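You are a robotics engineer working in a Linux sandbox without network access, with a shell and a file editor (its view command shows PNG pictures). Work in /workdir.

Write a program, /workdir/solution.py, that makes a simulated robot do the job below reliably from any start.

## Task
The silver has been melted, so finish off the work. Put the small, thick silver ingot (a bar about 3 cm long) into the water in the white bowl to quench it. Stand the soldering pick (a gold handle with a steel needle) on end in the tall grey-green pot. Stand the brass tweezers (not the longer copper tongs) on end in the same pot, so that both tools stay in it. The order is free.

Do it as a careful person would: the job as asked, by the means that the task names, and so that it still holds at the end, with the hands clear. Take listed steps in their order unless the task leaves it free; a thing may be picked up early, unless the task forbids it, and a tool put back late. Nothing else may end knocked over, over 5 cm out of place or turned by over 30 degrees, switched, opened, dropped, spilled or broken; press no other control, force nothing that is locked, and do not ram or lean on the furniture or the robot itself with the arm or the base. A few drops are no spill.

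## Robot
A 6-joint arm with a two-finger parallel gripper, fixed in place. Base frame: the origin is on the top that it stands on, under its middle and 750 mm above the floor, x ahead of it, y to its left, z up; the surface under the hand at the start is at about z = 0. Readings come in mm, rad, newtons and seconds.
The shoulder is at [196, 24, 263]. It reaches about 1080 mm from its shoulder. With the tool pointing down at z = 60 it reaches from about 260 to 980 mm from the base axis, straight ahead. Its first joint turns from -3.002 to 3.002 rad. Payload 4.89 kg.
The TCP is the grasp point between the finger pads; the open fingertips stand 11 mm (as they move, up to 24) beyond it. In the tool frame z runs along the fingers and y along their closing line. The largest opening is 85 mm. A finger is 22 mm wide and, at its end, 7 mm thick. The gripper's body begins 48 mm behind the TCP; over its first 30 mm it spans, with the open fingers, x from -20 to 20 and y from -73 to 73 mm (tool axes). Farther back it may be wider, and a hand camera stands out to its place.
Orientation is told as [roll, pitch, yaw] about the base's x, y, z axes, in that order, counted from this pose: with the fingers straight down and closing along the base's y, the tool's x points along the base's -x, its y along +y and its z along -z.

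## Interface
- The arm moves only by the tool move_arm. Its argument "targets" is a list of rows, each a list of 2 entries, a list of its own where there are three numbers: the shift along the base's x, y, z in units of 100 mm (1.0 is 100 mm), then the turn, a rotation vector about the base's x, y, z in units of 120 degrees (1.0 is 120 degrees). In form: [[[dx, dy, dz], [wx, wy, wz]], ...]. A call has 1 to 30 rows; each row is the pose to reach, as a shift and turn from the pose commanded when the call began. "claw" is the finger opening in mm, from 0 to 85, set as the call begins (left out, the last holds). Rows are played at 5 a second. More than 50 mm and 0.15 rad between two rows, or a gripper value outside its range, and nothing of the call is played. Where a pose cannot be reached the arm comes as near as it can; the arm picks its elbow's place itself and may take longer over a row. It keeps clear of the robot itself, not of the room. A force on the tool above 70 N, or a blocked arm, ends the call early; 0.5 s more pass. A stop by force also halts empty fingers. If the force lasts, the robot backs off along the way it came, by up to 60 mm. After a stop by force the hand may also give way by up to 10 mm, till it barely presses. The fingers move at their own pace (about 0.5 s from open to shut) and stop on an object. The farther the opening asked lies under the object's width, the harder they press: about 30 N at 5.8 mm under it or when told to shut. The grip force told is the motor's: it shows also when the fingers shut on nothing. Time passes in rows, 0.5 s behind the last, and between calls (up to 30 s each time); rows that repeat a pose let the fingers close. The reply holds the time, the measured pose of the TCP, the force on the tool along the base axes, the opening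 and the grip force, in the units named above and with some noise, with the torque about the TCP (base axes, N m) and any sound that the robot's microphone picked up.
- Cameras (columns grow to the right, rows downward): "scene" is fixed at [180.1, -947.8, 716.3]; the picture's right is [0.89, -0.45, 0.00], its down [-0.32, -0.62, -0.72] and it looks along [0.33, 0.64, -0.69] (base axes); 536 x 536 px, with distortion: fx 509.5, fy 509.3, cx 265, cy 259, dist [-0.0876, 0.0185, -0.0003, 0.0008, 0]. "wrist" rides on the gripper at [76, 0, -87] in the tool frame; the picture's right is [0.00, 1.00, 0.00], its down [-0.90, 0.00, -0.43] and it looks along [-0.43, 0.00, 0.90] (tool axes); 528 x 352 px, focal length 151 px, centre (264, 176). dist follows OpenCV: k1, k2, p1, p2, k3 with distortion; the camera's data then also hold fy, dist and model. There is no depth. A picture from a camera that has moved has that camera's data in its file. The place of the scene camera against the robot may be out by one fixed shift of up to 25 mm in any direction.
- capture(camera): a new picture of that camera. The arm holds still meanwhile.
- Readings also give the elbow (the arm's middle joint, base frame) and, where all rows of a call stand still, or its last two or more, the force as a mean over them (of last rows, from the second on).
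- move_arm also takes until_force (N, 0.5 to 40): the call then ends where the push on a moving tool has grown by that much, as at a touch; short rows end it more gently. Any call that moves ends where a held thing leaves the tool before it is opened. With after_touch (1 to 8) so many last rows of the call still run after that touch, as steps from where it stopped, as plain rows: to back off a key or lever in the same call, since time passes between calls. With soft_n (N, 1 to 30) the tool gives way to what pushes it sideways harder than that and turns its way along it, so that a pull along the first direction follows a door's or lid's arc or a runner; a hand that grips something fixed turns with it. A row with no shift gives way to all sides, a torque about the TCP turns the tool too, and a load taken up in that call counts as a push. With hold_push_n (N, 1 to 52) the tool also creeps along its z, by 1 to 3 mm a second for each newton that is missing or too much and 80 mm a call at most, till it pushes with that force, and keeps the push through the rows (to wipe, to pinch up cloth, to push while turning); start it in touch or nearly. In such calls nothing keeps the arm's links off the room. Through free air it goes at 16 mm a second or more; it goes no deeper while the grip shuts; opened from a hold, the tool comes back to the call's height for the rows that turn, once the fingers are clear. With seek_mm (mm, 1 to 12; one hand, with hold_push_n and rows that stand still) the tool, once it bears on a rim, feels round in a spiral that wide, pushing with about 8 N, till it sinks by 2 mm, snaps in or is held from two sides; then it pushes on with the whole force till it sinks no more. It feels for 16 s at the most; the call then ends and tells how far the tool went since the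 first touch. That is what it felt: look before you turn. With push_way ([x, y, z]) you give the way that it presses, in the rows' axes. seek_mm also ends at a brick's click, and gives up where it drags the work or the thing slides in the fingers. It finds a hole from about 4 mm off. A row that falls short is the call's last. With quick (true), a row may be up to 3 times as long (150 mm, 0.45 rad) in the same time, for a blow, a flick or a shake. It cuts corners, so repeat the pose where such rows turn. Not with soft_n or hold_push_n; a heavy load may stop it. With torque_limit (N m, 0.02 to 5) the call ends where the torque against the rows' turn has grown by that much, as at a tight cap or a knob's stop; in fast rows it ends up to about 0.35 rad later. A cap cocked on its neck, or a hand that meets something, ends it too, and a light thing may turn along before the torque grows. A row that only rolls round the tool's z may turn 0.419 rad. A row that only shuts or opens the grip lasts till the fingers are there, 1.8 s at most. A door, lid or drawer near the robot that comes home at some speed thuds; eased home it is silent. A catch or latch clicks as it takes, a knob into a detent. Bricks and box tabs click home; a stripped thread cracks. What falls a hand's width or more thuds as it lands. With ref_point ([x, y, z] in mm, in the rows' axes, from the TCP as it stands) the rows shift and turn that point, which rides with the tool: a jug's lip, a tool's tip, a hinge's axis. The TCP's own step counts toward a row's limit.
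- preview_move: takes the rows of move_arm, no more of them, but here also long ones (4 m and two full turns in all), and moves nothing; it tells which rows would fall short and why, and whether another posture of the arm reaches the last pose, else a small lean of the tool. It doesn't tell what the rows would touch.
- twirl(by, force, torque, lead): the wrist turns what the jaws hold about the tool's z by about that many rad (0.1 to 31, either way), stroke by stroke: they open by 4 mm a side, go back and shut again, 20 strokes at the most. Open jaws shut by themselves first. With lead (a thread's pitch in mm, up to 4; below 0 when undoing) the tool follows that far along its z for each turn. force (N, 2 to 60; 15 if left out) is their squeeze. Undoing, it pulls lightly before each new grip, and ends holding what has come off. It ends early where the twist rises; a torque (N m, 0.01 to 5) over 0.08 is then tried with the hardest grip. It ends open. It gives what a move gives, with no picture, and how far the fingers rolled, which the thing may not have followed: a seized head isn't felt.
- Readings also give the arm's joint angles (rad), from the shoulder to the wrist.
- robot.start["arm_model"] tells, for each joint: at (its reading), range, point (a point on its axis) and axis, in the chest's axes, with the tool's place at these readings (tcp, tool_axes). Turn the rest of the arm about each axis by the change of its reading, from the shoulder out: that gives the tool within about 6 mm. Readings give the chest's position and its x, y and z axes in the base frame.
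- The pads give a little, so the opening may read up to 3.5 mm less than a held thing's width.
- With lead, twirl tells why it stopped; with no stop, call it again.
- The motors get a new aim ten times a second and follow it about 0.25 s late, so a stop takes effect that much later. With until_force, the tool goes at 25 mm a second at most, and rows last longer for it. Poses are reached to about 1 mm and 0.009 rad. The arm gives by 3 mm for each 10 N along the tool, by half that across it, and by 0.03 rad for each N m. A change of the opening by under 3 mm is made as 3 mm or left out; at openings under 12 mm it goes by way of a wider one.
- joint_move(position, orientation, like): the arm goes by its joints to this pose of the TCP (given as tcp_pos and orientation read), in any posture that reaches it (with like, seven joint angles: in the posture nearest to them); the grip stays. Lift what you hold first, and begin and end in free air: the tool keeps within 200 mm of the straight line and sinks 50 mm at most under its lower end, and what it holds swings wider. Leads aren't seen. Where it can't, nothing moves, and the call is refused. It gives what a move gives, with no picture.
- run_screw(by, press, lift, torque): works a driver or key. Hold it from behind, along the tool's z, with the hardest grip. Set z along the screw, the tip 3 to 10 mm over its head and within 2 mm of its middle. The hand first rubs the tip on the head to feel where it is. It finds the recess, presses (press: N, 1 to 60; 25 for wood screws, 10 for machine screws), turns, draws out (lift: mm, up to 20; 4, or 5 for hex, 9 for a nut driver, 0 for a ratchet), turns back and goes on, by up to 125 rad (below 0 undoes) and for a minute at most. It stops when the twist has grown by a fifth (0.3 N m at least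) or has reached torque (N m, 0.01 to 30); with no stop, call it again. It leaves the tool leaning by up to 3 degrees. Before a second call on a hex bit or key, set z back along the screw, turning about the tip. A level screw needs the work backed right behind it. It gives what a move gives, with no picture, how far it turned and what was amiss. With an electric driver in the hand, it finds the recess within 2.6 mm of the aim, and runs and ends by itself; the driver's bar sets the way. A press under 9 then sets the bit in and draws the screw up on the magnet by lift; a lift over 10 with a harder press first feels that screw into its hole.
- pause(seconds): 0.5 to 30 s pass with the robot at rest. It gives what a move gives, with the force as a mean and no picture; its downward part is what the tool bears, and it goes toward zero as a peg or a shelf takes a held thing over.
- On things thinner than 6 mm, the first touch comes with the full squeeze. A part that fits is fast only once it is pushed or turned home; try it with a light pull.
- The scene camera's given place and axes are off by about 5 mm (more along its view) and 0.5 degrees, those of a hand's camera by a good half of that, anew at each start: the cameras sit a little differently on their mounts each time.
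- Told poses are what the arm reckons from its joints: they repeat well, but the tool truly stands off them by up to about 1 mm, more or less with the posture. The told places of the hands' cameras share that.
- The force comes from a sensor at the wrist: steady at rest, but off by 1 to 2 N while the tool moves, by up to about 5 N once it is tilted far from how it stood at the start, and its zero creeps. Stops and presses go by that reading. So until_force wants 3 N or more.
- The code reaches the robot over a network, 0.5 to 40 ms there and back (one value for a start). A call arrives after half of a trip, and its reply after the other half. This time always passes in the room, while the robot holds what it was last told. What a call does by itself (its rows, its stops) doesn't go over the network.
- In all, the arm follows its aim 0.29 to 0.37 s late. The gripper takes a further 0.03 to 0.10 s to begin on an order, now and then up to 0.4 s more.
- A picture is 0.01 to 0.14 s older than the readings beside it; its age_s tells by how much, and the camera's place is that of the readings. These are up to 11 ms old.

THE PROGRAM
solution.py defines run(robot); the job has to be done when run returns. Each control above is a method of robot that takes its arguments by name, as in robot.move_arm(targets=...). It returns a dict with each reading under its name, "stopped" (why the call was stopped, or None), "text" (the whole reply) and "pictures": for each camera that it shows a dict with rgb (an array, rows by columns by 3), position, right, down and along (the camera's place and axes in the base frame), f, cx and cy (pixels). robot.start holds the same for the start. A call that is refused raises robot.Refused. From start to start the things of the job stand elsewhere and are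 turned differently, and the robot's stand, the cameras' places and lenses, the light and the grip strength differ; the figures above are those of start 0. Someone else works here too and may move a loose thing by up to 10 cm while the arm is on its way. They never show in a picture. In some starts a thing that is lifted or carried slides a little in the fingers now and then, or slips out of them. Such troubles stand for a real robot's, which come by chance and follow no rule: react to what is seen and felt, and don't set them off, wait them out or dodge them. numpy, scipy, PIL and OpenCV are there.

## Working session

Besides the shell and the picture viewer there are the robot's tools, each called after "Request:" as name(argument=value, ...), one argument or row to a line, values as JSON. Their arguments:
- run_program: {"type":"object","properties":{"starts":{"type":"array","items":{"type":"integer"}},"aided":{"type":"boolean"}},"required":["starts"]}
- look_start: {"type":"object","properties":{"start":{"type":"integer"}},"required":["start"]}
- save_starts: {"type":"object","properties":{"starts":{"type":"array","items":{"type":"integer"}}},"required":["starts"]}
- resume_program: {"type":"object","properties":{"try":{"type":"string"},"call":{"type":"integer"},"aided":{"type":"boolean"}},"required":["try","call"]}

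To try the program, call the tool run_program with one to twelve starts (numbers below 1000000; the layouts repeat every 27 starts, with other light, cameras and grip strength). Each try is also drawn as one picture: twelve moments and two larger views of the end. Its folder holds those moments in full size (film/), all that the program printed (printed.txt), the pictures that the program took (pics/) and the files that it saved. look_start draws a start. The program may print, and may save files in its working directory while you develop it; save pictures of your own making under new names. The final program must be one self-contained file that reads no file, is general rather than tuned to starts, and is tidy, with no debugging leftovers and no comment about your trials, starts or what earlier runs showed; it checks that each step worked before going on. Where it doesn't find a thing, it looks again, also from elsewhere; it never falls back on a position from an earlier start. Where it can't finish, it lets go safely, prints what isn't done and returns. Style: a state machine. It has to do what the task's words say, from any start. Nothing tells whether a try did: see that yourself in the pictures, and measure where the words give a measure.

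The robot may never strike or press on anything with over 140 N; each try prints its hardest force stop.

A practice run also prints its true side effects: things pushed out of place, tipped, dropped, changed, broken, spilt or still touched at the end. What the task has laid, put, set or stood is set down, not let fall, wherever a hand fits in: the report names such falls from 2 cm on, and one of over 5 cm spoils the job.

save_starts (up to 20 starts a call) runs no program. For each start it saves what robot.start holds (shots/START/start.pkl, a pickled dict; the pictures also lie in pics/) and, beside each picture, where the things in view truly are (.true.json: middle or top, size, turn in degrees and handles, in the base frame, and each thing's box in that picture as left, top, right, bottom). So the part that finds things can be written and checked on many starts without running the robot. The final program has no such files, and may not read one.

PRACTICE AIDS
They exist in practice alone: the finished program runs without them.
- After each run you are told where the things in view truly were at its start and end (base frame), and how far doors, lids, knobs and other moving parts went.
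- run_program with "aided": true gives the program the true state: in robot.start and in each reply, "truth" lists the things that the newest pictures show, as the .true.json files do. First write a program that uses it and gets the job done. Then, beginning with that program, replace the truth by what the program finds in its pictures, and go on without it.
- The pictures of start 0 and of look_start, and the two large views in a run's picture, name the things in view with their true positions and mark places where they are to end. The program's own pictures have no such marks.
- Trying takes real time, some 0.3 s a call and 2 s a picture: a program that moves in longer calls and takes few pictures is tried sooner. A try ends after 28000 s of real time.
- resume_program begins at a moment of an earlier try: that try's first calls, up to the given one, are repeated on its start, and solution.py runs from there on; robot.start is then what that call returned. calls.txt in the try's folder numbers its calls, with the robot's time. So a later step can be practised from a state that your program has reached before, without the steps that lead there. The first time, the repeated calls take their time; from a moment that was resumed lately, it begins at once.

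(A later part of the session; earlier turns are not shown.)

```bash
cd /workdir && cat src/c_view.py src/d_find.py
```

```text
# ---------------------------------------------------------------- pictures

@dataclass(frozen=True)
class Grid:
    """A level raster round a middle: its columns run along heading(yaw), its rows to the left of it."""
    middle: np.ndarray
    yaw: float
    length: float
    width: float
    pitch: float

    @property
    def shape(self):
        return 2 * int(self.width / self.pitch / 2) + 1, 2 * int(self.length / self.pitch / 2) + 1

    def place(self, row, column, z=0.0):
        along = (np.asarray(column) - self.shape[1] // 2) * self.pitch
        across = (np.asarray(row) - self.shape[0] // 2) * self.pitch
        cos, sin = math.cos(self.yaw), math.sin(self.yaw)
        x, y = self.middle[0] + along * cos - across * sin, self.middle[1] + along * sin + across * cos
        return np.stack([x, y, np.zeros_like(x) + z], axis=-1)

    def places(self, z=0.0):
        return self.place(*np.indices(self.shape), z)

    def distances(self, place):
        return np.linalg.norm(self.places()[..., :2] - place[:2], axis=-1)

    def index(self, places):
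        """Row and column (not rounded) of places."""
        x, y = places[..., 0] - self.middle[0], places[..., 1] - self.middle[1]
        cos, sin = math.cos(self.yaw), math.sin(self.yaw)
        return ((y * cos - x * sin) / self.pitch + self.shape[0] // 2,
                (x * cos + y * sin) / self.pitch + self.shape[1] // 2)

    def read(self, image, places, outside=np.nan):
        """The values of an image on this grid at places."""
        return ndimage.map_coordinates(image, self.index(places), order=0, cval=outside)


class View:
    """One picture with its camera. What the hand covers of a wrist picture is masked out."""

    def __init__(self, picture, opening=None):
        self.rgb = np.asarray(picture["rgb"], np.float32)
        self.eye = np.array(picture["position"], float)
        self.axes = np.array([picture["right"], picture["down"], picture["along"]], float).T
        self.focal = np.array([picture["f"], picture.get("fy", picture["f"])], float)
        self.centre = np.array([picture["cx"], picture["cy"]], float)
        self.dist = picture.get("dist")
        self.clear = np.ones(self.rgb.shape[:2], np.uint8)
        if opening is not None:
            self.mask_hand(opening)

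    def mask_hand(self, opening):
        axes = np.array([[0.0, -0.903, -0.43], [1.0, 0.0, 0.0], [0.0, -0.43, 0.903]])
        for part in hand_parts(opening):
            for near, far in zip(part, part[1:]):
                corners = np.array([(x, y, z) for x0, x1, y0, y1, z in (near, far)
                                    for x in (x0, x1) for y in (y0, y1)])
                seen = (corners - CAMERA) @ axes
                pixels = self.centre + self.focal * seen[:, :2] / np.maximum(seen[:, 2:], 5.0)
                cv2.fillConvexPoly(self.clear, cv2.convexHull(pixels.round().astype(np.int32)), 0)
        self.clear = cv2.erode(self.clear, np.ones((7, 7), np.uint8))

    def remounted(self, error):
        """This view with the camera shifted and turned by error (six numbers, in its own axes)."""
        view = copy.copy(self)
        view.eye, view.axes = self.eye + self.axes @ error[:3], self.axes @ rotation(error[3:])
        return view

    def pixels(self, places):
        seen = (np.asarray(places, float) - self.eye) @ self.axes
        ahead = seen[..., 2:] > 0.2 * np.linalg.norm(seen, axis=-1, keepdims=True)
        flat = seen[..., :2] / np.where(ahead, seen[..., 2:], 1.0)
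        if self.dist is not None:
            k1, k2, p1, p2, k3 = self.dist
            x, y = flat[..., 0], flat[..., 1]
            r = np.minimum(x * x + y * y, 1.0)
            gain = 1 + r * (k1 + r * (k2 + r * k3))
            flat = np.stack([x * gain + 2 * p1 * x * y + p2 * (r + 2 * x * x),
                             y * gain + 2 * p2 * x * y + p1 * (r + 2 * y * y)], axis=-1)
        return np.where(ahead, self.centre + self.focal * flat, -10.0).astype(np.float32)

    def sample(self, places):
        """The colours at a two-dimensional array of places, and which of them the picture shows."""
        pixels = self.pixels(places)
        colours = cv2.remap(self.rgb, pixels, None, cv2.INTER_CUBIC, borderMode=cv2.BORDER_REPLICATE)
        return np.clip(colours, 0, 255), cv2.remap(self.clear, pixels, None, cv2.INTER_NEAREST) > 0

    def slide(self, places, z):
        """Where the lines of sight through places cross the height z."""
        rays = np.asarray(places, float) - self.eye
        return self.eye + rays * ((z - self.eye[2]) / rays[..., 2])[..., None]


def pair_heights(first, second, grid):
    """Heights of what first sees in the direction of each table cell; the views differ by a level shift."""
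    shift = second.eye - first.eye
    baseline, eye = math.hypot(shift[0], shift[1]), first.eye[2]
    rows = Grid(first.eye, math.atan2(shift[1], shift[0]), grid.length + 300, grid.width, grid.pitch)
    (left, left_seen), (right, right_seen) = (view.sample(rows.places()) for view in (first, second))
    least = -int(0.8 * baseline / rows.pitch)
    count = 16 * math.ceil((2.0 * baseline / rows.pitch - least) / 16)
    matcher = cv2.StereoSGBM_create(least, count, 5, P1=600, P2=2400, disp12MaxDiff=1, preFilterCap=31,
                                    uniquenessRatio=8, speckleWindowSize=30, speckleRange=1,
                                    mode=cv2.STEREO_SGBM_MODE_HH)
    disparity = matcher.compute(*((255 * (image / 255) ** 0.6).astype(np.uint8) for image in (left, right))) / 16
    row, column = np.indices(disparity.shape)
    column = np.clip(np.round(column - disparity).astype(int), 0, disparity.shape[1] - 1)
    good = (disparity >= least) & left_seen & right_seen[row, column]
    parallax = np.where(good, disparity * rows.pitch, np.nan)
    return rows.read(eye * parallax / (baseline + parallax), grid.places())


class Scan:
    """Three views from the corners of a level L, and the heights that both pairs agree on."""

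    def __init__(self, views):
        self.views = views
        self.grid = Grid(views[0].eye, 0.0, 900.0, 900.0, 2.0)
        first, second = (pair_heights(views[0], other, self.grid) for other in views[1:])
        mean = (first + second) / 2
        self.heights = np.where((np.abs(first - second) < 12) | (np.maximum(first, second) < -40), mean, np.nan)

    def heights_towards(self, places):
        """The height of what the first view shows in the direction of places; NaN if not measured."""
        return self.grid.read(self.heights, self.views[0].slide(places, 0.0))

    def points(self):
        known = np.isfinite(self.heights)
        return self.views[0].slide(self.grid.places()[known], np.maximum(self.heights[known], -30.0))


def table_matches(first, second):
    """Pairs of places at which two scans show the same mark on the table."""
    grid = Grid((first.views[0].eye + second.views[0].eye) / 2, 0.0, 700.0, 700.0, 1.5)
    places, usable, images = grid.places(), True, []
    for scan in (first, second):
        light = traits(scan.views[:1], grid, 0.0)["light"]
        flat = np.isfinite(light) & ~(np.abs(scan.heights_towards(places)) > 15)
        usable = usable & ndimage.binary_erosion(flat, iterations=12)
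        light = cv2.GaussianBlur(np.nan_to_num(light, nan=4.5).astype(np.float32), None, 1.0)
        images.append(np.tanh(12 * (light - cv2.GaussianBlur(light, None, 4.0))))
    usable[:28], usable[-28:], usable[:, :28], usable[:, -28:] = False, False, False, False
    corners = cv2.goodFeaturesToTrack(images[0], 250, 0.005, 10, mask=usable.astype(np.uint8), blockSize=9)
    pairs = []
    for column, row in [] if corners is None else corners[:, 0].astype(int):
        patch = images[0][row - 10:row + 11, column - 10:column + 11]
        match = cv2.matchTemplate(images[1][row - 28:row + 29, column - 28:column + 29], patch, cv2.TM_CCOEFF_NORMED)
        if match.max() > 0.7:
            match = cv2.resize(match, None, fx=5, fy=5, interpolation=cv2.INTER_CUBIC)
            shift = (np.array(np.unravel_index(match.argmax(), match.shape)) - 92) / 5
            pairs.append((grid.place(row, column), grid.place(row + shift[0], column + shift[1])))
    return np.array(pairs).reshape(-1, 2, 3)


def mounting_error(links):
    """The wrist camera's shift and turn on its mount that best reconcile (view, view, matches) links."""
    spread = np.array([3.0, 3.0, 5.0, 0.006, 0.006, 0.006])

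    def on_table(view, places, error):
        true = view.remounted(error)
        return true.slide(true.eye + (places - view.eye) @ view.axes @ true.axes.T, 0.0)[:, :2]

    def misfit(scaled):
        error = scaled * spread
        gaps = [(on_table(first, pairs[:, 0], error) - on_table(second, pairs[:, 1], error))
                * first.eye[2] / first.remounted(error).eye[2] for first, second, pairs in links]
        return np.r_[np.concatenate(gaps).ravel(), scaled]

    scaled = np.zeros(6)
    for tolerance in (5.0, 1.0):
        scaled = optimize.least_squares(misfit, scaled, bounds=(-4, 4), loss="cauchy", f_scale=tolerance).x
    return scaled * spread


# ---------------------------------------------------------------- finding things

@dataclass(frozen=True)
class Sighting:
    """A thing's middle, at the height at which it was matched, and how well it matched (0 to 1)."""
    place: np.ndarray
    yaw: float
    score: float
    look: tuple = None


def traits(views, grid, z):
    """Maps of colour traits on the level z, as the mean of the views; NaN where none of them sees."""
    places, total, count = grid.places(z), 0.0, 0.0
    for view in views:
        colours, seen = view.sample(places)
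        red, green, blue = np.moveaxis(np.log(colours + 10.0), -1, 0)
        light, gold = (red + green + blue) / 3, (red + green) / 2 - blue
        streaks = sum(weight * np.abs(trait - cv2.GaussianBlur(trait, None, 2.5 / grid.pitch))
                      for trait, weight in ((light, 1.0), (gold, 1.5)))
        total = total + np.array([light, gold, green - red, streaks]) * seen
        count = count + seen.astype(np.float32)
    light, gold, green, streaks = np.where(count > 0, total / np.maximum(count, 1), np.nan)
    return {"light": light, "gold": gold, "green": green, "streaks": np.sqrt(streaks),
            "lustre": gold + 0.25 * light, "silver": 0.3 * light - 0.8 * gold + 0.5 * green}


def standing_out(trait, grid):
    """A trait less its median over the surroundings; 0 where it isn't seen."""
    seen = np.isfinite(trait)
    if not seen.any():
        return np.zeros(trait.shape, np.float32)
    filled = trait[tuple(ndimage.distance_transform_edt(~seen, return_distances=False, return_indices=True))]
    filled = filled - np.median(filled)
    levels = np.clip(np.round(128 + 100 * filled), 0, 255).astype(np.uint8)
    background = (cv2.medianBlur(levels, 2 * int(20 / grid.pitch) + 1) - 128.0) / 100
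    return ((filled - background) * seen).astype(np.float32)


def peaks(scores, grid, radius):
    """Rows and columns of the highest local maxima within a radius of the grid's middle."""
    scores = scores * (grid.distances(grid.middle) <= radius)
    rows, columns = np.nonzero((scores == ndimage.maximum_filter(scores, int(28 / grid.pitch) + 1)) & (scores > 0.3))
    return [(rows[i], columns[i]) for i in np.argsort(-scores[rows, columns])[:40]]


@dataclass(frozen=True)
class Stroke:
    """A trait's pattern on a bar, as stations (along, inner, outer, strength): between the inner
    and the outer distance from the bar's axis, the trait stands out by that strength."""
    trait: str
    weight: float
    margin: float
    stations: tuple

    @functools.cache
    def pattern(self, pitch):
        """The pattern as an image of mean 0, and the columns from the bar's middle to the image's."""
        along, inner, outer, strength = np.array(self.stations, float).T
        offset = round(along[[0, -1]].mean() / pitch)
        window = Grid(spot((offset * pitch, 0)), 0.0, np.ptp(along) + 2 * self.margin, 25.0, pitch)
        u, v = window.places()[..., 0], np.abs(window.places()[..., 1])
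        inside = np.minimum(np.interp(u, along, outer) - v, v - np.interp(u, along, inner))
        image = np.interp(u, along, strength, 0, 0) * np.clip(0.5 + inside / pitch, 0, 1)
        image = cv2.GaussianBlur(image.astype(np.float32), None, 1.2 / pitch)
        return image - image.mean(), offset

    def scores(self, maps, grid):
        """How well the pattern fits, for a bar along the columns with its middle at each cell."""
        pattern, offset = self.pattern(grid.pitch)
        limit, size = 1.6 * max(abs(station[3]) for station in self.stations), pattern.shape[::-1]
        image = np.roll(np.clip(maps[self.trait], -limit, limit), -offset, axis=1)
        match = cv2.filter2D(image, -1, pattern / pattern.size)
        energy = cv2.blur(image * image, size) - cv2.blur(image, size) ** 2
        gain = np.clip(match / pattern.var(), 0.6, 1.5)
        return 2 * gain * match / (energy + gain * gain * pattern.var())


@dataclass(frozen=True)
class Bar:
    """A thing to be picked up. Its yaw points to the pick's needle or the tweezers' tips."""
    name: str
    length: float
    levels: tuple           # heights at which to search, the likeliest first
    looks: tuple            # one tuple of strokes for each way that it can lie
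    tints: tuple            # (trait, least, most): how far it stands out from its ground
    least_score: float
    sure_score: float
    widths: tuple           # (least, most) that the shut fingers read on it

    @property
    def step(self):
        return rad(6 if self.length > 100 else 15)

    def outline(self, sighting):
        along, across = heading(sighting.yaw) * self.length, heading(sighting.yaw + rad(90)) * 12
        return np.array([sighting.place + u * along + v * across
                         for u in np.linspace(-0.35, 0.25, 7) for v in (-1, 0, 1)])

    def overlap(self, one, other):
        offset = one.place - other.place
        return (abs(offset @ heading(other.yaw + rad(90))) < 12 and abs(offset @ heading(other.yaw)) < 0.6 * self.length
                and (self.length < 100 or abs(math.sin(one.yaw - other.yaw)) < 0.35))

    def fits(self, views, grid, z, looks, turns, keep=True):
        """For each cell: the best score of the looks when turned against the grid, its turn and its look."""
        maps = traits(views, grid, z)
        for trait, _, most in self.tints:
            keep = keep & ~ndimage.binary_dilation(standing_out(maps[trait], grid) > most + 0.12,
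                                                   iterations=round(2.0 / grid.pitch))
        maps = {name: standing_out(maps[name], grid) * keep for name in {stroke.trait for stroke in sum(looks, ())}}
        size, middle = grid.shape[::-1], (grid.shape[1] // 2, grid.shape[0] // 2)
        best = np.zeros((3,) + grid.shape, np.float32)
        for turn in turns:
            warp = cv2.getRotationMatrix2D(middle, math.degrees(turn), 1.0)
            turned = {name: cv2.warpAffine(image, warp, size) for name, image in maps.items()}
            for number, look in enumerate(looks):
                scores = sum(stroke.weight * stroke.scores(turned, grid) for stroke in look)
                scores = cv2.warpAffine(scores, warp, size, flags=cv2.INTER_LINEAR | cv2.WARP_INVERSE_MAP)
                better = scores > best[0]
                best[0][better], best[1][better], best[2][better] = scores[better], turn, number
        return best

    def candidates(self, views, middle, radius, z, scan=None):
        size = 2 * radius + self.length + 30
        grid = Grid(middle, 0.0, size, size, 2.0)
        keep = True if scan is None else ~(np.abs(scan.heights_towards(grid.places(z)) - z) > 35)
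        looks = [(replace(look[0], weight=1.0),) for look in self.looks]
        scores, turns, _ = self.fits(views, grid, z, looks, np.arange(0, 2 * math.pi, self.step), keep)
        return [Sighting(grid.place(*cell, z), turns[cell], scores[cell]) for cell in peaks(scores, grid, radius)]

    def refine(self, views, rough):
        """The best fit near a rough sighting, with the bar either way round."""
        slack, z = 0.3 * self.length, rough.place[2]
        grid = Grid(rough.place, rough.yaw, self.length + 2 * slack + 40, 60.0, 0.7)
        turns = np.linspace(-0.7, 0.7, 13) * self.step
        scores, turns, looks = self.fits(views, grid, z, self.looks, np.r_[turns, turns + math.pi])
        across, along = np.abs(np.indices(grid.shape) - np.array(grid.shape)[:, None, None] // 2) * grid.pitch
        cell = np.unravel_index(np.argmax(scores * (across <= 10) * (along <= slack)), grid.shape)
        found = Sighting(grid.place(*cell, z), wrap(rough.yaw + turns[cell]), 0.0, self.looks[int(looks[cell])])
        return replace(found, score=scores[cell] * self.likelihood(views, found))

    def likelihood(self, views, sighting):
        """0 for the wrong tint; less than 1 for what has unlike grounds on its two sides, as an edge has."""
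        grid = Grid(sighting.place - 0.15 * self.length * heading(sighting.yaw), sighting.yaw,
                    0.65 * self.length, 60.0, 1.0)
        maps = traits(views, grid, sighting.place[2])
        for trait, least, most in self.tints:
            ridge = ndimage.uniform_filter(standing_out(maps[trait], grid), (3, 5))[25:36].max(axis=0)
            if not ridge.any() or not least <= np.median(ridge[ridge != 0]) <= most:
                return 0.0
        steps = (maps["light"][10:18] - maps["light"][43:51]).ravel()
        step = abs(np.median(steps[np.isfinite(steps)])) if np.isfinite(steps).any() else 0.0
        return 1.0 - 0.25 * np.clip((step - 0.3) / 0.4, 0, 1) * (self.length > 100)


@dataclass(frozen=True)
class Tool(Bar):
    """A bar that is to stand in the pot, with its heavier or its pointed end down."""
    foot_side: int          # 1 if the end that its yaw points to goes down, else -1
    reaches: tuple          # distances from the foot at which it can be held to stand it up
    shaft: float            # length of its gold part
    glow: float             # how much more golden than its background that part looks


@dataclass(frozen=True)
class Vessel:
    """A round vessel, known by its rim. Each cue (trait, radius, other radius, scale) says that all
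    the way round the trait is stronger at the one radius than at the other."""
    name: str
    radius: float
    height: float
    floor: float
    cues: tuple
    least_score: float
    sure_score: float

    @property
    def levels(self):
        return (self.height,)

    def outline(self, sighting):
        return sighting.place + circle(self.radius - 2, 24)

    def overlap(self, one, other):
        return apart(one.place, other.place) < self.radius

    def scores(self, views, middle, radius, pitch):
        size = 2 * (radius + self.radius + 15)
        grid = Grid(middle, 0.0, size, size, pitch)
        maps = {name: cv2.GaussianBlur(trait, None, 1.0 / pitch)
                for name, trait in traits(views, grid, self.height).items()}
        total, seen = 0.0, 0.0
        for turn in range(0, 360, 10):
            way = heading(rad(turn))[1::-1] / pitch
            for trait, one, other, scale in self.cues:
                first, second = (np.roll(maps[trait], np.round(-way * r).astype(int), (0, 1)) for r in (one, other))
                total = total + np.nan_to_num((first - second) / (np.abs(first - second) + scale))
                seen = seen + np.isfinite(first - second)
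        return grid, total / np.maximum(seen, 0.7 * 36 * len(self.cues))

    def candidates(self, views, middle, radius, z, scan=None):
        grid, scores = self.scores(views, middle, radius, 2.0)
        return [Sighting(grid.place(*cell, z), 0.0, scores[cell]) for cell in peaks(scores, grid, radius)]

    def refine(self, views, rough):
        grid, scores = self.scores(views, rough.place, 8.0, 0.5)
        cells = peaks(scores, grid, 8.0)
        return Sighting(grid.place(*cells[0], self.height), 0.0, scores[cells[0]]) if cells else replace(rough, score=0.0)


def sightings(thing, views, middle, radius, z, scan=None):
    """Fits of a thing round a place, the best first. A scan's heights weed out look-alikes."""
    roughs = []
    for rough in thing.candidates(views, middle, radius, z, scan):
        if scan is not None:
            rough = on_its_top(rough, scan) if thing is INGOT else at_its_level(thing, rough, scan)
        if rough and len(roughs) < 6 and not any(thing.overlap(rough, other) for other in roughs):
            roughs.append(rough)
    return sorted((thing.refine(views, rough) for rough in roughs), key=lambda sighting: -sighting.score)


def at_its_level(thing, rough, scan):
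    """The sighting, if most of what was measured there stands as high as the thing should."""
    misses = np.abs(scan.heights_towards(thing.outline(rough)) - rough.place[2])
    return rough if np.sum(misses < 17) > max(5, 3 * np.sum(misses >= 17)) else None


def on_its_top(rough, scan):
    """A small thing's sighting moved to the measured height of its top; None if it is no bump."""
    ring = np.array([heading(rough.yaw) * math.cos(turn) * 27 + heading(rough.yaw + rad(90)) * math.sin(turn) * 20
                     for turn in np.arange(24) * rad(15)])
    top, around = (scan.heights_towards(rough.place + ring * scale) for scale in (0.2, 1.0))
    top, around = top[np.isfinite(top)], around[np.isfinite(around)]
    if min(len(top), len(around)) < 8 or np.median(top) - np.percentile(around, 65) < 3.5:
        return None
    return replace(rough, place=scan.views[0].slide(rough.place, max(np.median(top), 12.0)))


ON_EDGE = (Stroke("gold", 0.6, 12, ((-67, -1, 1.5, 0.13), (-25, -1, 2.5, 0.17), (0, 1, 4.5, 0.23),
                                    (25, 2, 6, 0.13), (67, 3.5, 6, 0.05))),
           Stroke("streaks", 0.4, 12, ((-67, -1, 2.5, 0.25), (0, -1, 6, 0.28), (67, 2, 7, 0.18))))
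LYING_FLAT = (Stroke("gold", 0.6, 12, ((-67, -1, 4.5, 0.26), (5, -1, 6, 0.28), (35, -1, 4, 0.2), (67, -1, 1, 0.1))),
              Stroke("streaks", 0.4, 12, ((-67, 1, 7, 0.22), (5, 2, 8, 0.2), (35, 0, 6, 0.15), (67, -1, 2.5, 0.15))))
HANDLE_AND_NEEDLE = (Stroke("gold", 0.85, 15, ((-83, -1, 4, 0.6), (35, -1, 4, 0.7), (42, -1, 3, 0.2))),
                     Stroke("streaks", 0.1, 0, ((49, -1, 2, 0.12), (81, -1, 2, 0.12))),
                     Stroke("light", 0.05, 0, ((-83, -1, 4, -0.6), (-10, -1, 4, -0.4), (0, -1, 4, 0.0),
                                               (42, -1, 4, 0.1))))
LYING_BLOCK = (Stroke("silver", 1.0, 6, ((-15, -1, 7, 0.3), (15, -1, 7, 0.3))),)
STANDING_BLOCK = (Stroke("silver", 0.85, 8, ((-7, -1, 6.5, 0.3), (7, -1, 6.5, 0.3))),)

INGOT = Bar("silver ingot", length=30.0, levels=(22.0, 70.0), looks=(LYING_BLOCK, STANDING_BLOCK),
            tints=(("green", -0.05, 0.3), ("light", 0.0, 9.0)), least_score=0.62, sure_score=0.8, widths=(9.0, 17.0))
TWEEZERS = Tool("brass tweezers", length=134.0, levels=(5.0, 35.0, 75.0), looks=(ON_EDGE, LYING_FLAT),
                tints=(("lustre", -0.03, 0.25),), least_score=0.48, sure_score=0.66, widths=(0.8, 12.0),
                foot_side=1, reaches=(114.0, 106.0, 121.0), shaft=128.0, glow=0.25)
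PICK = Tool("soldering pick", length=166.0, levels=(4.0, 35.0, 75.0), looks=(HANDLE_AND_NEEDLE,),
            tints=(("lustre", 0.23, 9.0),), least_score=0.55, sure_score=0.7, widths=(5.0, 9.5),
            foot_side=-1, reaches=(105.0, 99.0, 110.0), shaft=116.0, glow=0.9)
POT = Vessel("grey-green pot", radius=29.0, height=85.0, floor=4.0, least_score=0.5, sure_score=0.6,
             cues=(("light", 27, 21, 0.3), ("green", 17, 36, 0.08), ("green", 26, 34, 0.05)))
BOWL = Vessel("white bowl", radius=52.0, height=46.0, floor=5.0, least_score=0.42, sure_score=0.55,
              cues=(("light", 49, 55, 0.15), ("light", 48, 35, 0.2), ("green", 44, 58, 0.04)))


def lies_in_water(views, bowl):
    """Whether the ingot's two long edges show on the bowl's smooth floor."""
    for turn in range(0, 180, 10):
        grid = Grid(bowl.place, rad(turn), 100.0, 100.0, 1.0)
        light = ndimage.correlate1d(traits(views, grid, 16.0)["light"], np.full(23, 1 / 23), axis=1)
        at = {offset: np.roll(light, offset, axis=0) for offset in (-13, -9, -5, 5, 9, 13)}
        edges = np.minimum(*(at[5 * s] - at[9 * s] - np.maximum(at[9 * s] - at[13 * s], 0) for s in (-1, 1)))
        if np.any(edges[grid.distances(bowl.place) < 22] > 0.08):
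            return True
    return False


def stands_in_pot(views, pot, tool):
    """Points along a tool that leans from the pot's floor over its rim; None if no such band shows."""
    feet = spot(pot.place, POT.floor) + np.vstack([circle(r, n) for r, n in ((0, 1), (8, 8), (15, 14), (21, 20))])
    rims = pot.place + circle(21, 48)
    feet, rims = np.repeat(feet, len(rims), axis=0), np.tile(rims, (len(feet), 1))
    ways = (rims - feet) / np.linalg.norm(rims - feet, axis=1, keepdims=True)
    lines = feet[:, None] + ways[:, None] * np.linspace(tool.shaft - 60, tool.shaft, 16)[:, None]
    total, count = 0.0, 0
    for view in views:
        aside = np.cross(ways[:, None], lines - view.eye)
        aside *= 8 / np.linalg.norm(aside, axis=-1, keepdims=True)
        colours, seen = zip(*(view.sample(lines + side * aside) for side in (0, 1, -1)))
        red, green, blue = np.moveaxis(np.log(np.array(colours) + 10.0), -1, 0)
        middle, left, right = red - blue
        ridge = middle - (left + right) / 2 - 0.3 * np.abs(left - right)
        in_mouth = np.linalg.norm(view.slide(lines, POT.height) - pot.place, axis=-1) < 24
        seen = np.all(seen, axis=0) & (in_mouth | (lines[..., 2] > POT.height))
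        total = total + np.sum(np.clip(ridge / tool.glow, -1, 1) * seen, axis=1)
        count = count + seen.sum(axis=1)
    scores = total / np.maximum(count, 10 * len(views))
    best = np.argmax(scores)
    return feet[best] + ways[best] * np.arange(0, tool.length, 4.0)[:, None] if scores[best] > 0.52 else None
```

```bash
cd /workdir && cat src/e_plan.py src/f_scout.py
```

```text
# ---------------------------------------------------------------- the room, and ways through it

AMPLE = 30.0        # a clearance beyond which more doesn't count
UNSEEN = 160.0      # how high the things on a bench are taken to be where no scan has shown it
LEAN = rad(12)      # how far a tool leans when it is let go in the pot


class Room:
    """What stands on the table: measured heights (NaN where there are none), and for each cell
    a ceiling above which it has been seen to be free."""

    def __init__(self):
        self.grid = Grid(np.zeros(3), 0.0, 3000.0, 3000.0, 4.0)
        self.heights = np.full(self.grid.shape, np.nan)
        self.ceilings = np.full(self.grid.shape, UNSEEN)

    def add(self, scan):
        """Forgets what the scan sees through, and takes in what it measured."""
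        near = self.grid.distances(scan.grid.middle) < 380
        cells, heights, ceilings = np.nonzero(near), self.heights[near], self.ceilings[near]
        behind = scan.heights_towards(self.grid.place(*cells, np.nan_to_num(heights) - 4))
        heights[(heights > 10) & (behind < heights - 4 - np.clip(0.4 * heights, 4, 15))] = np.nan
        for z in range(0, int(UNSEEN), 20):
            free = scan.heights_towards(self.grid.place(*cells, z)) < z - 10
            ceilings[free] = np.minimum(ceilings[free], z)
        self.heights[near], self.ceilings[near] = heights, ceilings
        points = scan.points()
        points = points[self.grid.read(near, points, outside=False)]
        np.fmax.at(self.heights, tuple(np.round(self.grid.index(points)).astype(int)), points[:, 2])

    def solids(self, middle, radius, floor, vessels):
        """Points that fill whatever may stand higher than floor round a place.
        Each of the vessels, given as (place, radius, height), gets its true shape."""
        unknown = ndimage.grey_opening(np.where(np.isnan(self.heights), self.ceilings, 0.0), 5)
        heights = np.fmax(self.heights, unknown)
        for place, size, height in vessels:
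            radii = self.grid.distances(place)
            heights[radii < size + 10] = 0.0
            heights[radii < size] = height
        rows, columns = np.nonzero((heights > floor) & (self.grid.distances(middle) < radius))
        tops = self.grid.place(rows, columns, heights[rows, columns])
        return np.vstack([tops[tops[:, 2] - depth > floor - 10] - UP * depth for depth in range(0, 240, 6)])

    def least_arm_heights(self):
        """How high the middles of the arm's links, 120 mm thick, have to stay over each cell."""
        return ndimage.maximum_filter(np.nan_to_num(self.heights, nan=UNSEEN / 2), 29) + 60.0

    def free_spots(self, near):
        """Places with bare table all round, the roomiest and nearest first."""
        bare = ndimage.median_filter(np.abs(self.heights) < 10, 3)
        room = ndimage.distance_transform_edt(bare) * self.grid.pitch
        merit = np.minimum(room, 110.0) - 0.15 * self.grid.distances(near)
        rows, columns = np.nonzero((room > 50) & (merit == ndimage.maximum_filter(merit, 7)))
        return [self.grid.place(rows[i], columns[i]) for i in np.argsort(-merit[rows, columns])[:6]]


class Obstacles:
    def __init__(self, points):
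        self.tree = KDTree(points, balanced_tree=False)

    def clearance(self, poses, body):
        """The least distance of a body (points in the tool frame) from anything, over the poses."""
        points = np.vstack([pose.to_base(body) for pose in poses])
        return min(AMPLE, self.tree.query(points, distance_upper_bound=AMPLE)[0].min())


def crowding(clearance):
    """The cost of coming so near to something."""
    return (max(0.0, 22.0 - clearance) / 10.0) ** 2


@dataclass(frozen=True)
class Grasp:
    """A way to take a bar: where along it, the hand's yaw against it, and how the hand leans."""
    along: float
    turn: float
    pitch: float
    opening: float
    cost: float
    crosswise: bool = False     # the ingot is taken by its ends
    to_shift: bool = False      # the tool can't be stood up from this hold, only laid elsewhere

    def pose(self, sighting, z):
        """The pose with the lowest corner of the fingertips at the height z."""
        tip = fingertip(self.opening)
        pad = np.array([-11.0 * np.clip(self.pitch / rad(25), -1, 1), 0.0, tip])
        pose = Pose.putting(pad, sighting.place + self.along * heading(sighting.yaw),
                            sighting.yaw + self.turn, self.pitch)
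        return pose.shifted(UP * (z - pose.to_base([(-11, 0, tip), (11, 0, tip)])[:, 2].min()))


def grasps(thing):
    if thing is INGOT:
        return [Grasp(0.0, rad(turn), rad(pitch), 42.0 if turn % 180 else 24.0,
                      1.5 * bool(turn % 180) + 0.7 * bool(pitch), crosswise=bool(turn % 180))
                for turn in (0, 90, 180, 270) for pitch in (0, 15, -15)]
    turn = math.pi if thing.foot_side > 0 else 0.0
    leaning = [Grasp(thing.foot_side * (thing.length / 2 - reach), turn, rad(pitch), 20.0,
                     abs(pitch - 35) / 30 + 0.4 * bool(number))
               for number, reach in enumerate(thing.reaches) for pitch in (35, 25, 45, 18)]
    upright = [Grasp(along, rad(turn), rad(pitch), 20.0, 3.0 + abs(along + 20) / 60 + abs(pitch) / 60, to_shift=True)
               for along in (-60, -40, -20, 0, 20) for turn in (0, 180) for pitch in (0, 20, 40)]
    return leaning + upright


def axis_points(bar, sighting):
    """Points along a lying bar; a tool's foot comes first."""
    side = bar.foot_side if isinstance(bar, Tool) else 1
    return sighting.place + np.linspace(0.5, -0.5, 31)[:, None] * side * bar.length * heading(sighting.yaw)


@dataclass(frozen=True)
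class Hold:
    """A thing in the fingers: how wide it reads, and points along its underside in the tool frame."""
    thing: Bar
    grasp: Grasp
    width: float
    points: np.ndarray

    @property
    def foot(self):
        """The point that is to touch down."""
        return self.points.mean(axis=0) if self.thing is INGOT else self.points[0]

    @property
    def slope(self):
        """The hand's pitch at which a tool lies level."""
        run = self.points[0] - self.points[-1]
        return math.atan2(run[2], run[0])


@dataclass(frozen=True)
class Placing:
    """A way to set the held thing into its vessel: the hand's bearing, and the foot's offset from the middle."""
    yaw: float
    pitch: float
    offset: np.ndarray
    cost: float

    def pose(self, hold, vessel, z):
        """The pose with the thing's foot at the height z."""
        return Pose.putting(hold.foot, spot(vessel.place + self.offset, z), self.yaw, self.pitch)


def placings(hold, yaw):
    """Ways into the vessel; those that turn the hand least from yaw are the cheapest."""
    turns = [rad(turn) for turn in range(-180, 180, 15)]
    if hold.thing is INGOT:
        return [Placing(yaw + turn, rad(pitch), -0.7 * pitch * heading(yaw + turn), 0.2 * abs(turn) + bool(pitch))
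                for turn in turns for pitch in (0, 12, -12)]
    return [Placing(yaw + turn, hold.slope - rad(90) + LEAN,
                    -6.0 * heading(yaw + turn) + aside * heading(yaw + turn + rad(90)), 0.2 * abs(turn))
            for turn in turns for aside in ((8.0,) if hold.thing is TWEEZERS else (-11.0, 11.0))]


@dataclass(frozen=True)
class Berth:
    """A way to lay the held thing on the table."""
    sighting: Sighting
    cost: float


# ---------------------------------------------------------------- getting about and looking

TRAVEL_HEIGHT = 215.0       # of the TCP
CLOSE_SCAN = 285.0          # heights of the camera
WIDE_SCAN = 360.0


class Scout:
    """Takes the hand through the room, looks for things, and remembers where they are."""

    def __init__(self, robot):
        self.robot, self.arm, self.room = robot, Arm(robot), Room()
        self.mounting = np.zeros(6)
        self.middle = None
        self.survey_scans = []
        self.seen = {}          # thing: its last sighting
        self.standing = {}      # tool in the pot: points along it, from the pot's place
        self.hold = None

    def obstacles(self, middle, radius=400.0, floor=20.0, without=None):
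        """Everything round a place but one thing, and but what is lower than floor."""
        vessels = [(self.seen[vessel].place, vessel.radius, vessel.height * (vessel is not without))
                   for vessel in (BOWL, POT) if vessel in self.seen]
        points = [self.room.solids(middle, radius, floor, vessels)]
        points += [self.seen[POT].place + line for line in self.standing.values()]
        points += [axis_points(tool, self.seen[tool]) for tool in (TWEEZERS, PICK)
                   if tool is not without and tool in self.seen and self.seen[tool].score > 0]
        return Obstacles(np.vstack(points))

    def body(self, opening):
        """The hand, with what it holds."""
        points = hand_points(round(opening))
        return points if self.hold is None else np.vstack([points, self.hold.points])

    def reaches(self, poses, margin=0.05):
        return all(self.arm.chain.solve(pose, margin) is not None for pose in poses)

    def travel(self, goal, opening=None, low=False):
        """Goes up, across at a height that clears everything, and down. The fingers are set on the way."""
        start = self.arm.pose
        obstacles = self.obstacles((start.place + goal.place) / 2, apart(start.place, goal.place) / 2 + 320)
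        body = self.body(max(self.arm.opening, opening or 0.0))
        first = 85.0 if low else max(TRAVEL_HEIGHT, start.place[2])
        for height in [*np.arange(first, 450, 15), *np.arange(first - 15, 84, -15)]:
            rise, over = (pose.at_height(max(height, pose.place[2])) for pose in (start, goal))
            way = rise.way_to(over, 20.0)
            if obstacles.clearance(way, body) >= (12 if low else 22) and self.reaches(way):
                break
        else:
            raise Setback("there is no clear way")
        if rise.place[2] > start.place[2] + 2:
            self.arm.move(rise)
        self.arm.move(over, **({} if opening is None else {"claw": opening}))
        if opening is not None and abs(self.arm.opening - opening) > 4:
            self.arm.grip(opening)
        if over.place[2] > goal.place[2] + 2:
            self.arm.move(goal)

    def look(self):
        picture = self.robot.capture(camera="wrist")["pictures"]["wrist"]
        return View(picture, self.arm.opening).remounted(self.mounting)

    def three_views(self, place, height, yaw):
        """Pictures for a scan, with the camera as near above a place as the arm can bring it."""
        obstacles, body = self.obstacles(place, 600.0), self.body(85.0 if self.hold is None else self.hold.width)
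        easier = spot(place) * (600.0 / apart(place, (0, 0)) - 1)
        turns = (0.0, 0.6, -0.6, 1.2, -1.2, 2.0, -2.0, 3.0)
        for pull, lift, turn in itertools.product(np.linspace(0, 1, 11), (0, 35, 70), turns):
            eye = spot(place + pull * easier, height + lift)
            first = self.arm.chain.reachable(Pose.putting(CAMERA, eye, yaw + turn, rad(8)))
            if first is None:
                continue
            others = [first.shifted(45 * heading(first.yaw + rad(way))) for way in (90, 180)]
            if self.reaches(others, 0.2) and obstacles.clearance([first] + others, body) >= 14:
                break
        else:
            raise Setback("there is no place to look from")
        self.travel(first, 85.0 if self.hold is None else None)
        views = [self.look()]
        for pose in others:
            self.arm.move(pose, step=25.0)
            views.append(self.look())
        return views

    def scan(self, place, height=CLOSE_SCAN, turn=0.0):
        scan = Scan(self.three_views(place, height, self.arm.pose.yaw + turn))
        self.room.add(scan)
        return scan

    def first_lead(self):
        """Roughly where the work lies, as the scene camera shows it."""
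        view = View(self.robot.start["pictures"]["scene"])
        aim = view.slide(view.eye + view.axes[:, 2], 0.0)
        found = [(thing, sightings(thing, [view], aim, 500.0, thing.levels[0])[:1]) for thing in (POT, BOWL, PICK)]
        places = [best.place for thing, fits in found for best in fits if best.score >= thing.least_score]
        return spot(np.median(places + [aim] * (len(places) < 2), axis=0))

    def survey(self):
        """Scans the work from three sides. Marks on the table tell how the camera sits on its mount."""
        self.middle = self.first_lead()
        facing = self.arm.chain.bearing(self.middle)
        scans = [Scan(self.three_views(self.middle - 100 * heading(facing - turn), WIDE_SCAN, facing + turn))
                 for turn in (rad(120), 0.0, rad(-120))]
        self.mounting = mounting_error([(one.views[0], other.views[0], table_matches(one, other))
                                        for one, other in itertools.combinations(scans, 2)])
        self.survey_scans = [Scan([view.remounted(self.mounting) for view in scan.views]) for scan in scans]
        for scan in self.survey_scans:
            self.room.add(scan)

    def sight(self, thing, scan, middle, radius, levels=1):
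        """What could be the thing in a scan, the best first."""
        found = [fit for z in thing.levels[:levels] for fit in sightings(thing, scan.views, middle, radius, z, scan)
                 if fit.score >= thing.least_score - 0.08]
        if isinstance(thing, Tool):
            other = PICK if thing is TWEEZERS else TWEEZERS
            found = [fit for fit in found if other.refine(scan.views, fit).score <= fit.score]
        return sorted(found, key=lambda fit: -fit.score)

    def first_leads(self, thing):
        if thing in self.seen:
            return [self.seen[thing]]
        leads = []
        for scan in self.survey_scans:
            if not any(lead.score >= thing.sure_score for lead in leads):
                leads += self.sight(thing, scan, scan.grid.middle, 300.0)
        return leads

    def find(self, thing, scans=16, turn=0.0):
        """Looks for a thing from straight above: where it was last seen, wherever a scan shows its
        like, and then in widening rings. Returns whether it was found."""
        leads = self.first_leads(thing)
        middle = self.seen.pop(thing).place if thing in self.seen else self.middle
        stations = iter(middle + np.vstack([circle(150, 4), circle(320, 8), circle(500, 12)]))
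        examined, best = [], None
        for count in range(scans):
            leads = [lead for lead in leads if all(apart(lead.place, place) > 40 for place in examined)]
            lead = max(leads, key=lambda fit: fit.score, default=None)
            if best and (lead is None or lead.score < best.score - 0.08) and (
                    count > 3 or 2 * best.score > thing.least_score + thing.sure_score):
                break
            place = next(stations) if lead is None else lead.place
            scan = self.scan(place, turn=turn if count == 0 else 0.0)
            examined.append(place)
            fits = [fit for fit in self.sight(thing, scan, place, 60.0, 3) if fit.score >= thing.least_score]
            best = max(fits + [best] * bool(best), key=lambda fit: fit.score, default=None)
            if best and best.score >= thing.sure_score:
                break
            leads += self.sight(thing, scan, scan.grid.middle, 260.0, 3 if count else 1)
        if best:
            self.seen[thing] = best
        return bool(best)

    def confirm(self, thing):
        """Takes a last look from close by. Returns whether the thing is still where it was seen."""
        old = self.seen[thing]
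        new = thing.refine([self.look()], old)
        turn = wrap(new.yaw - old.yaw)
        if thing is INGOT:
            turn = wrap(2 * turn) / 2
        if new.score < thing.least_score - 0.12 or abs(turn) > rad(30):
            return False
        self.seen[thing] = replace(new, yaw=old.yaw + turn)
        return True
```

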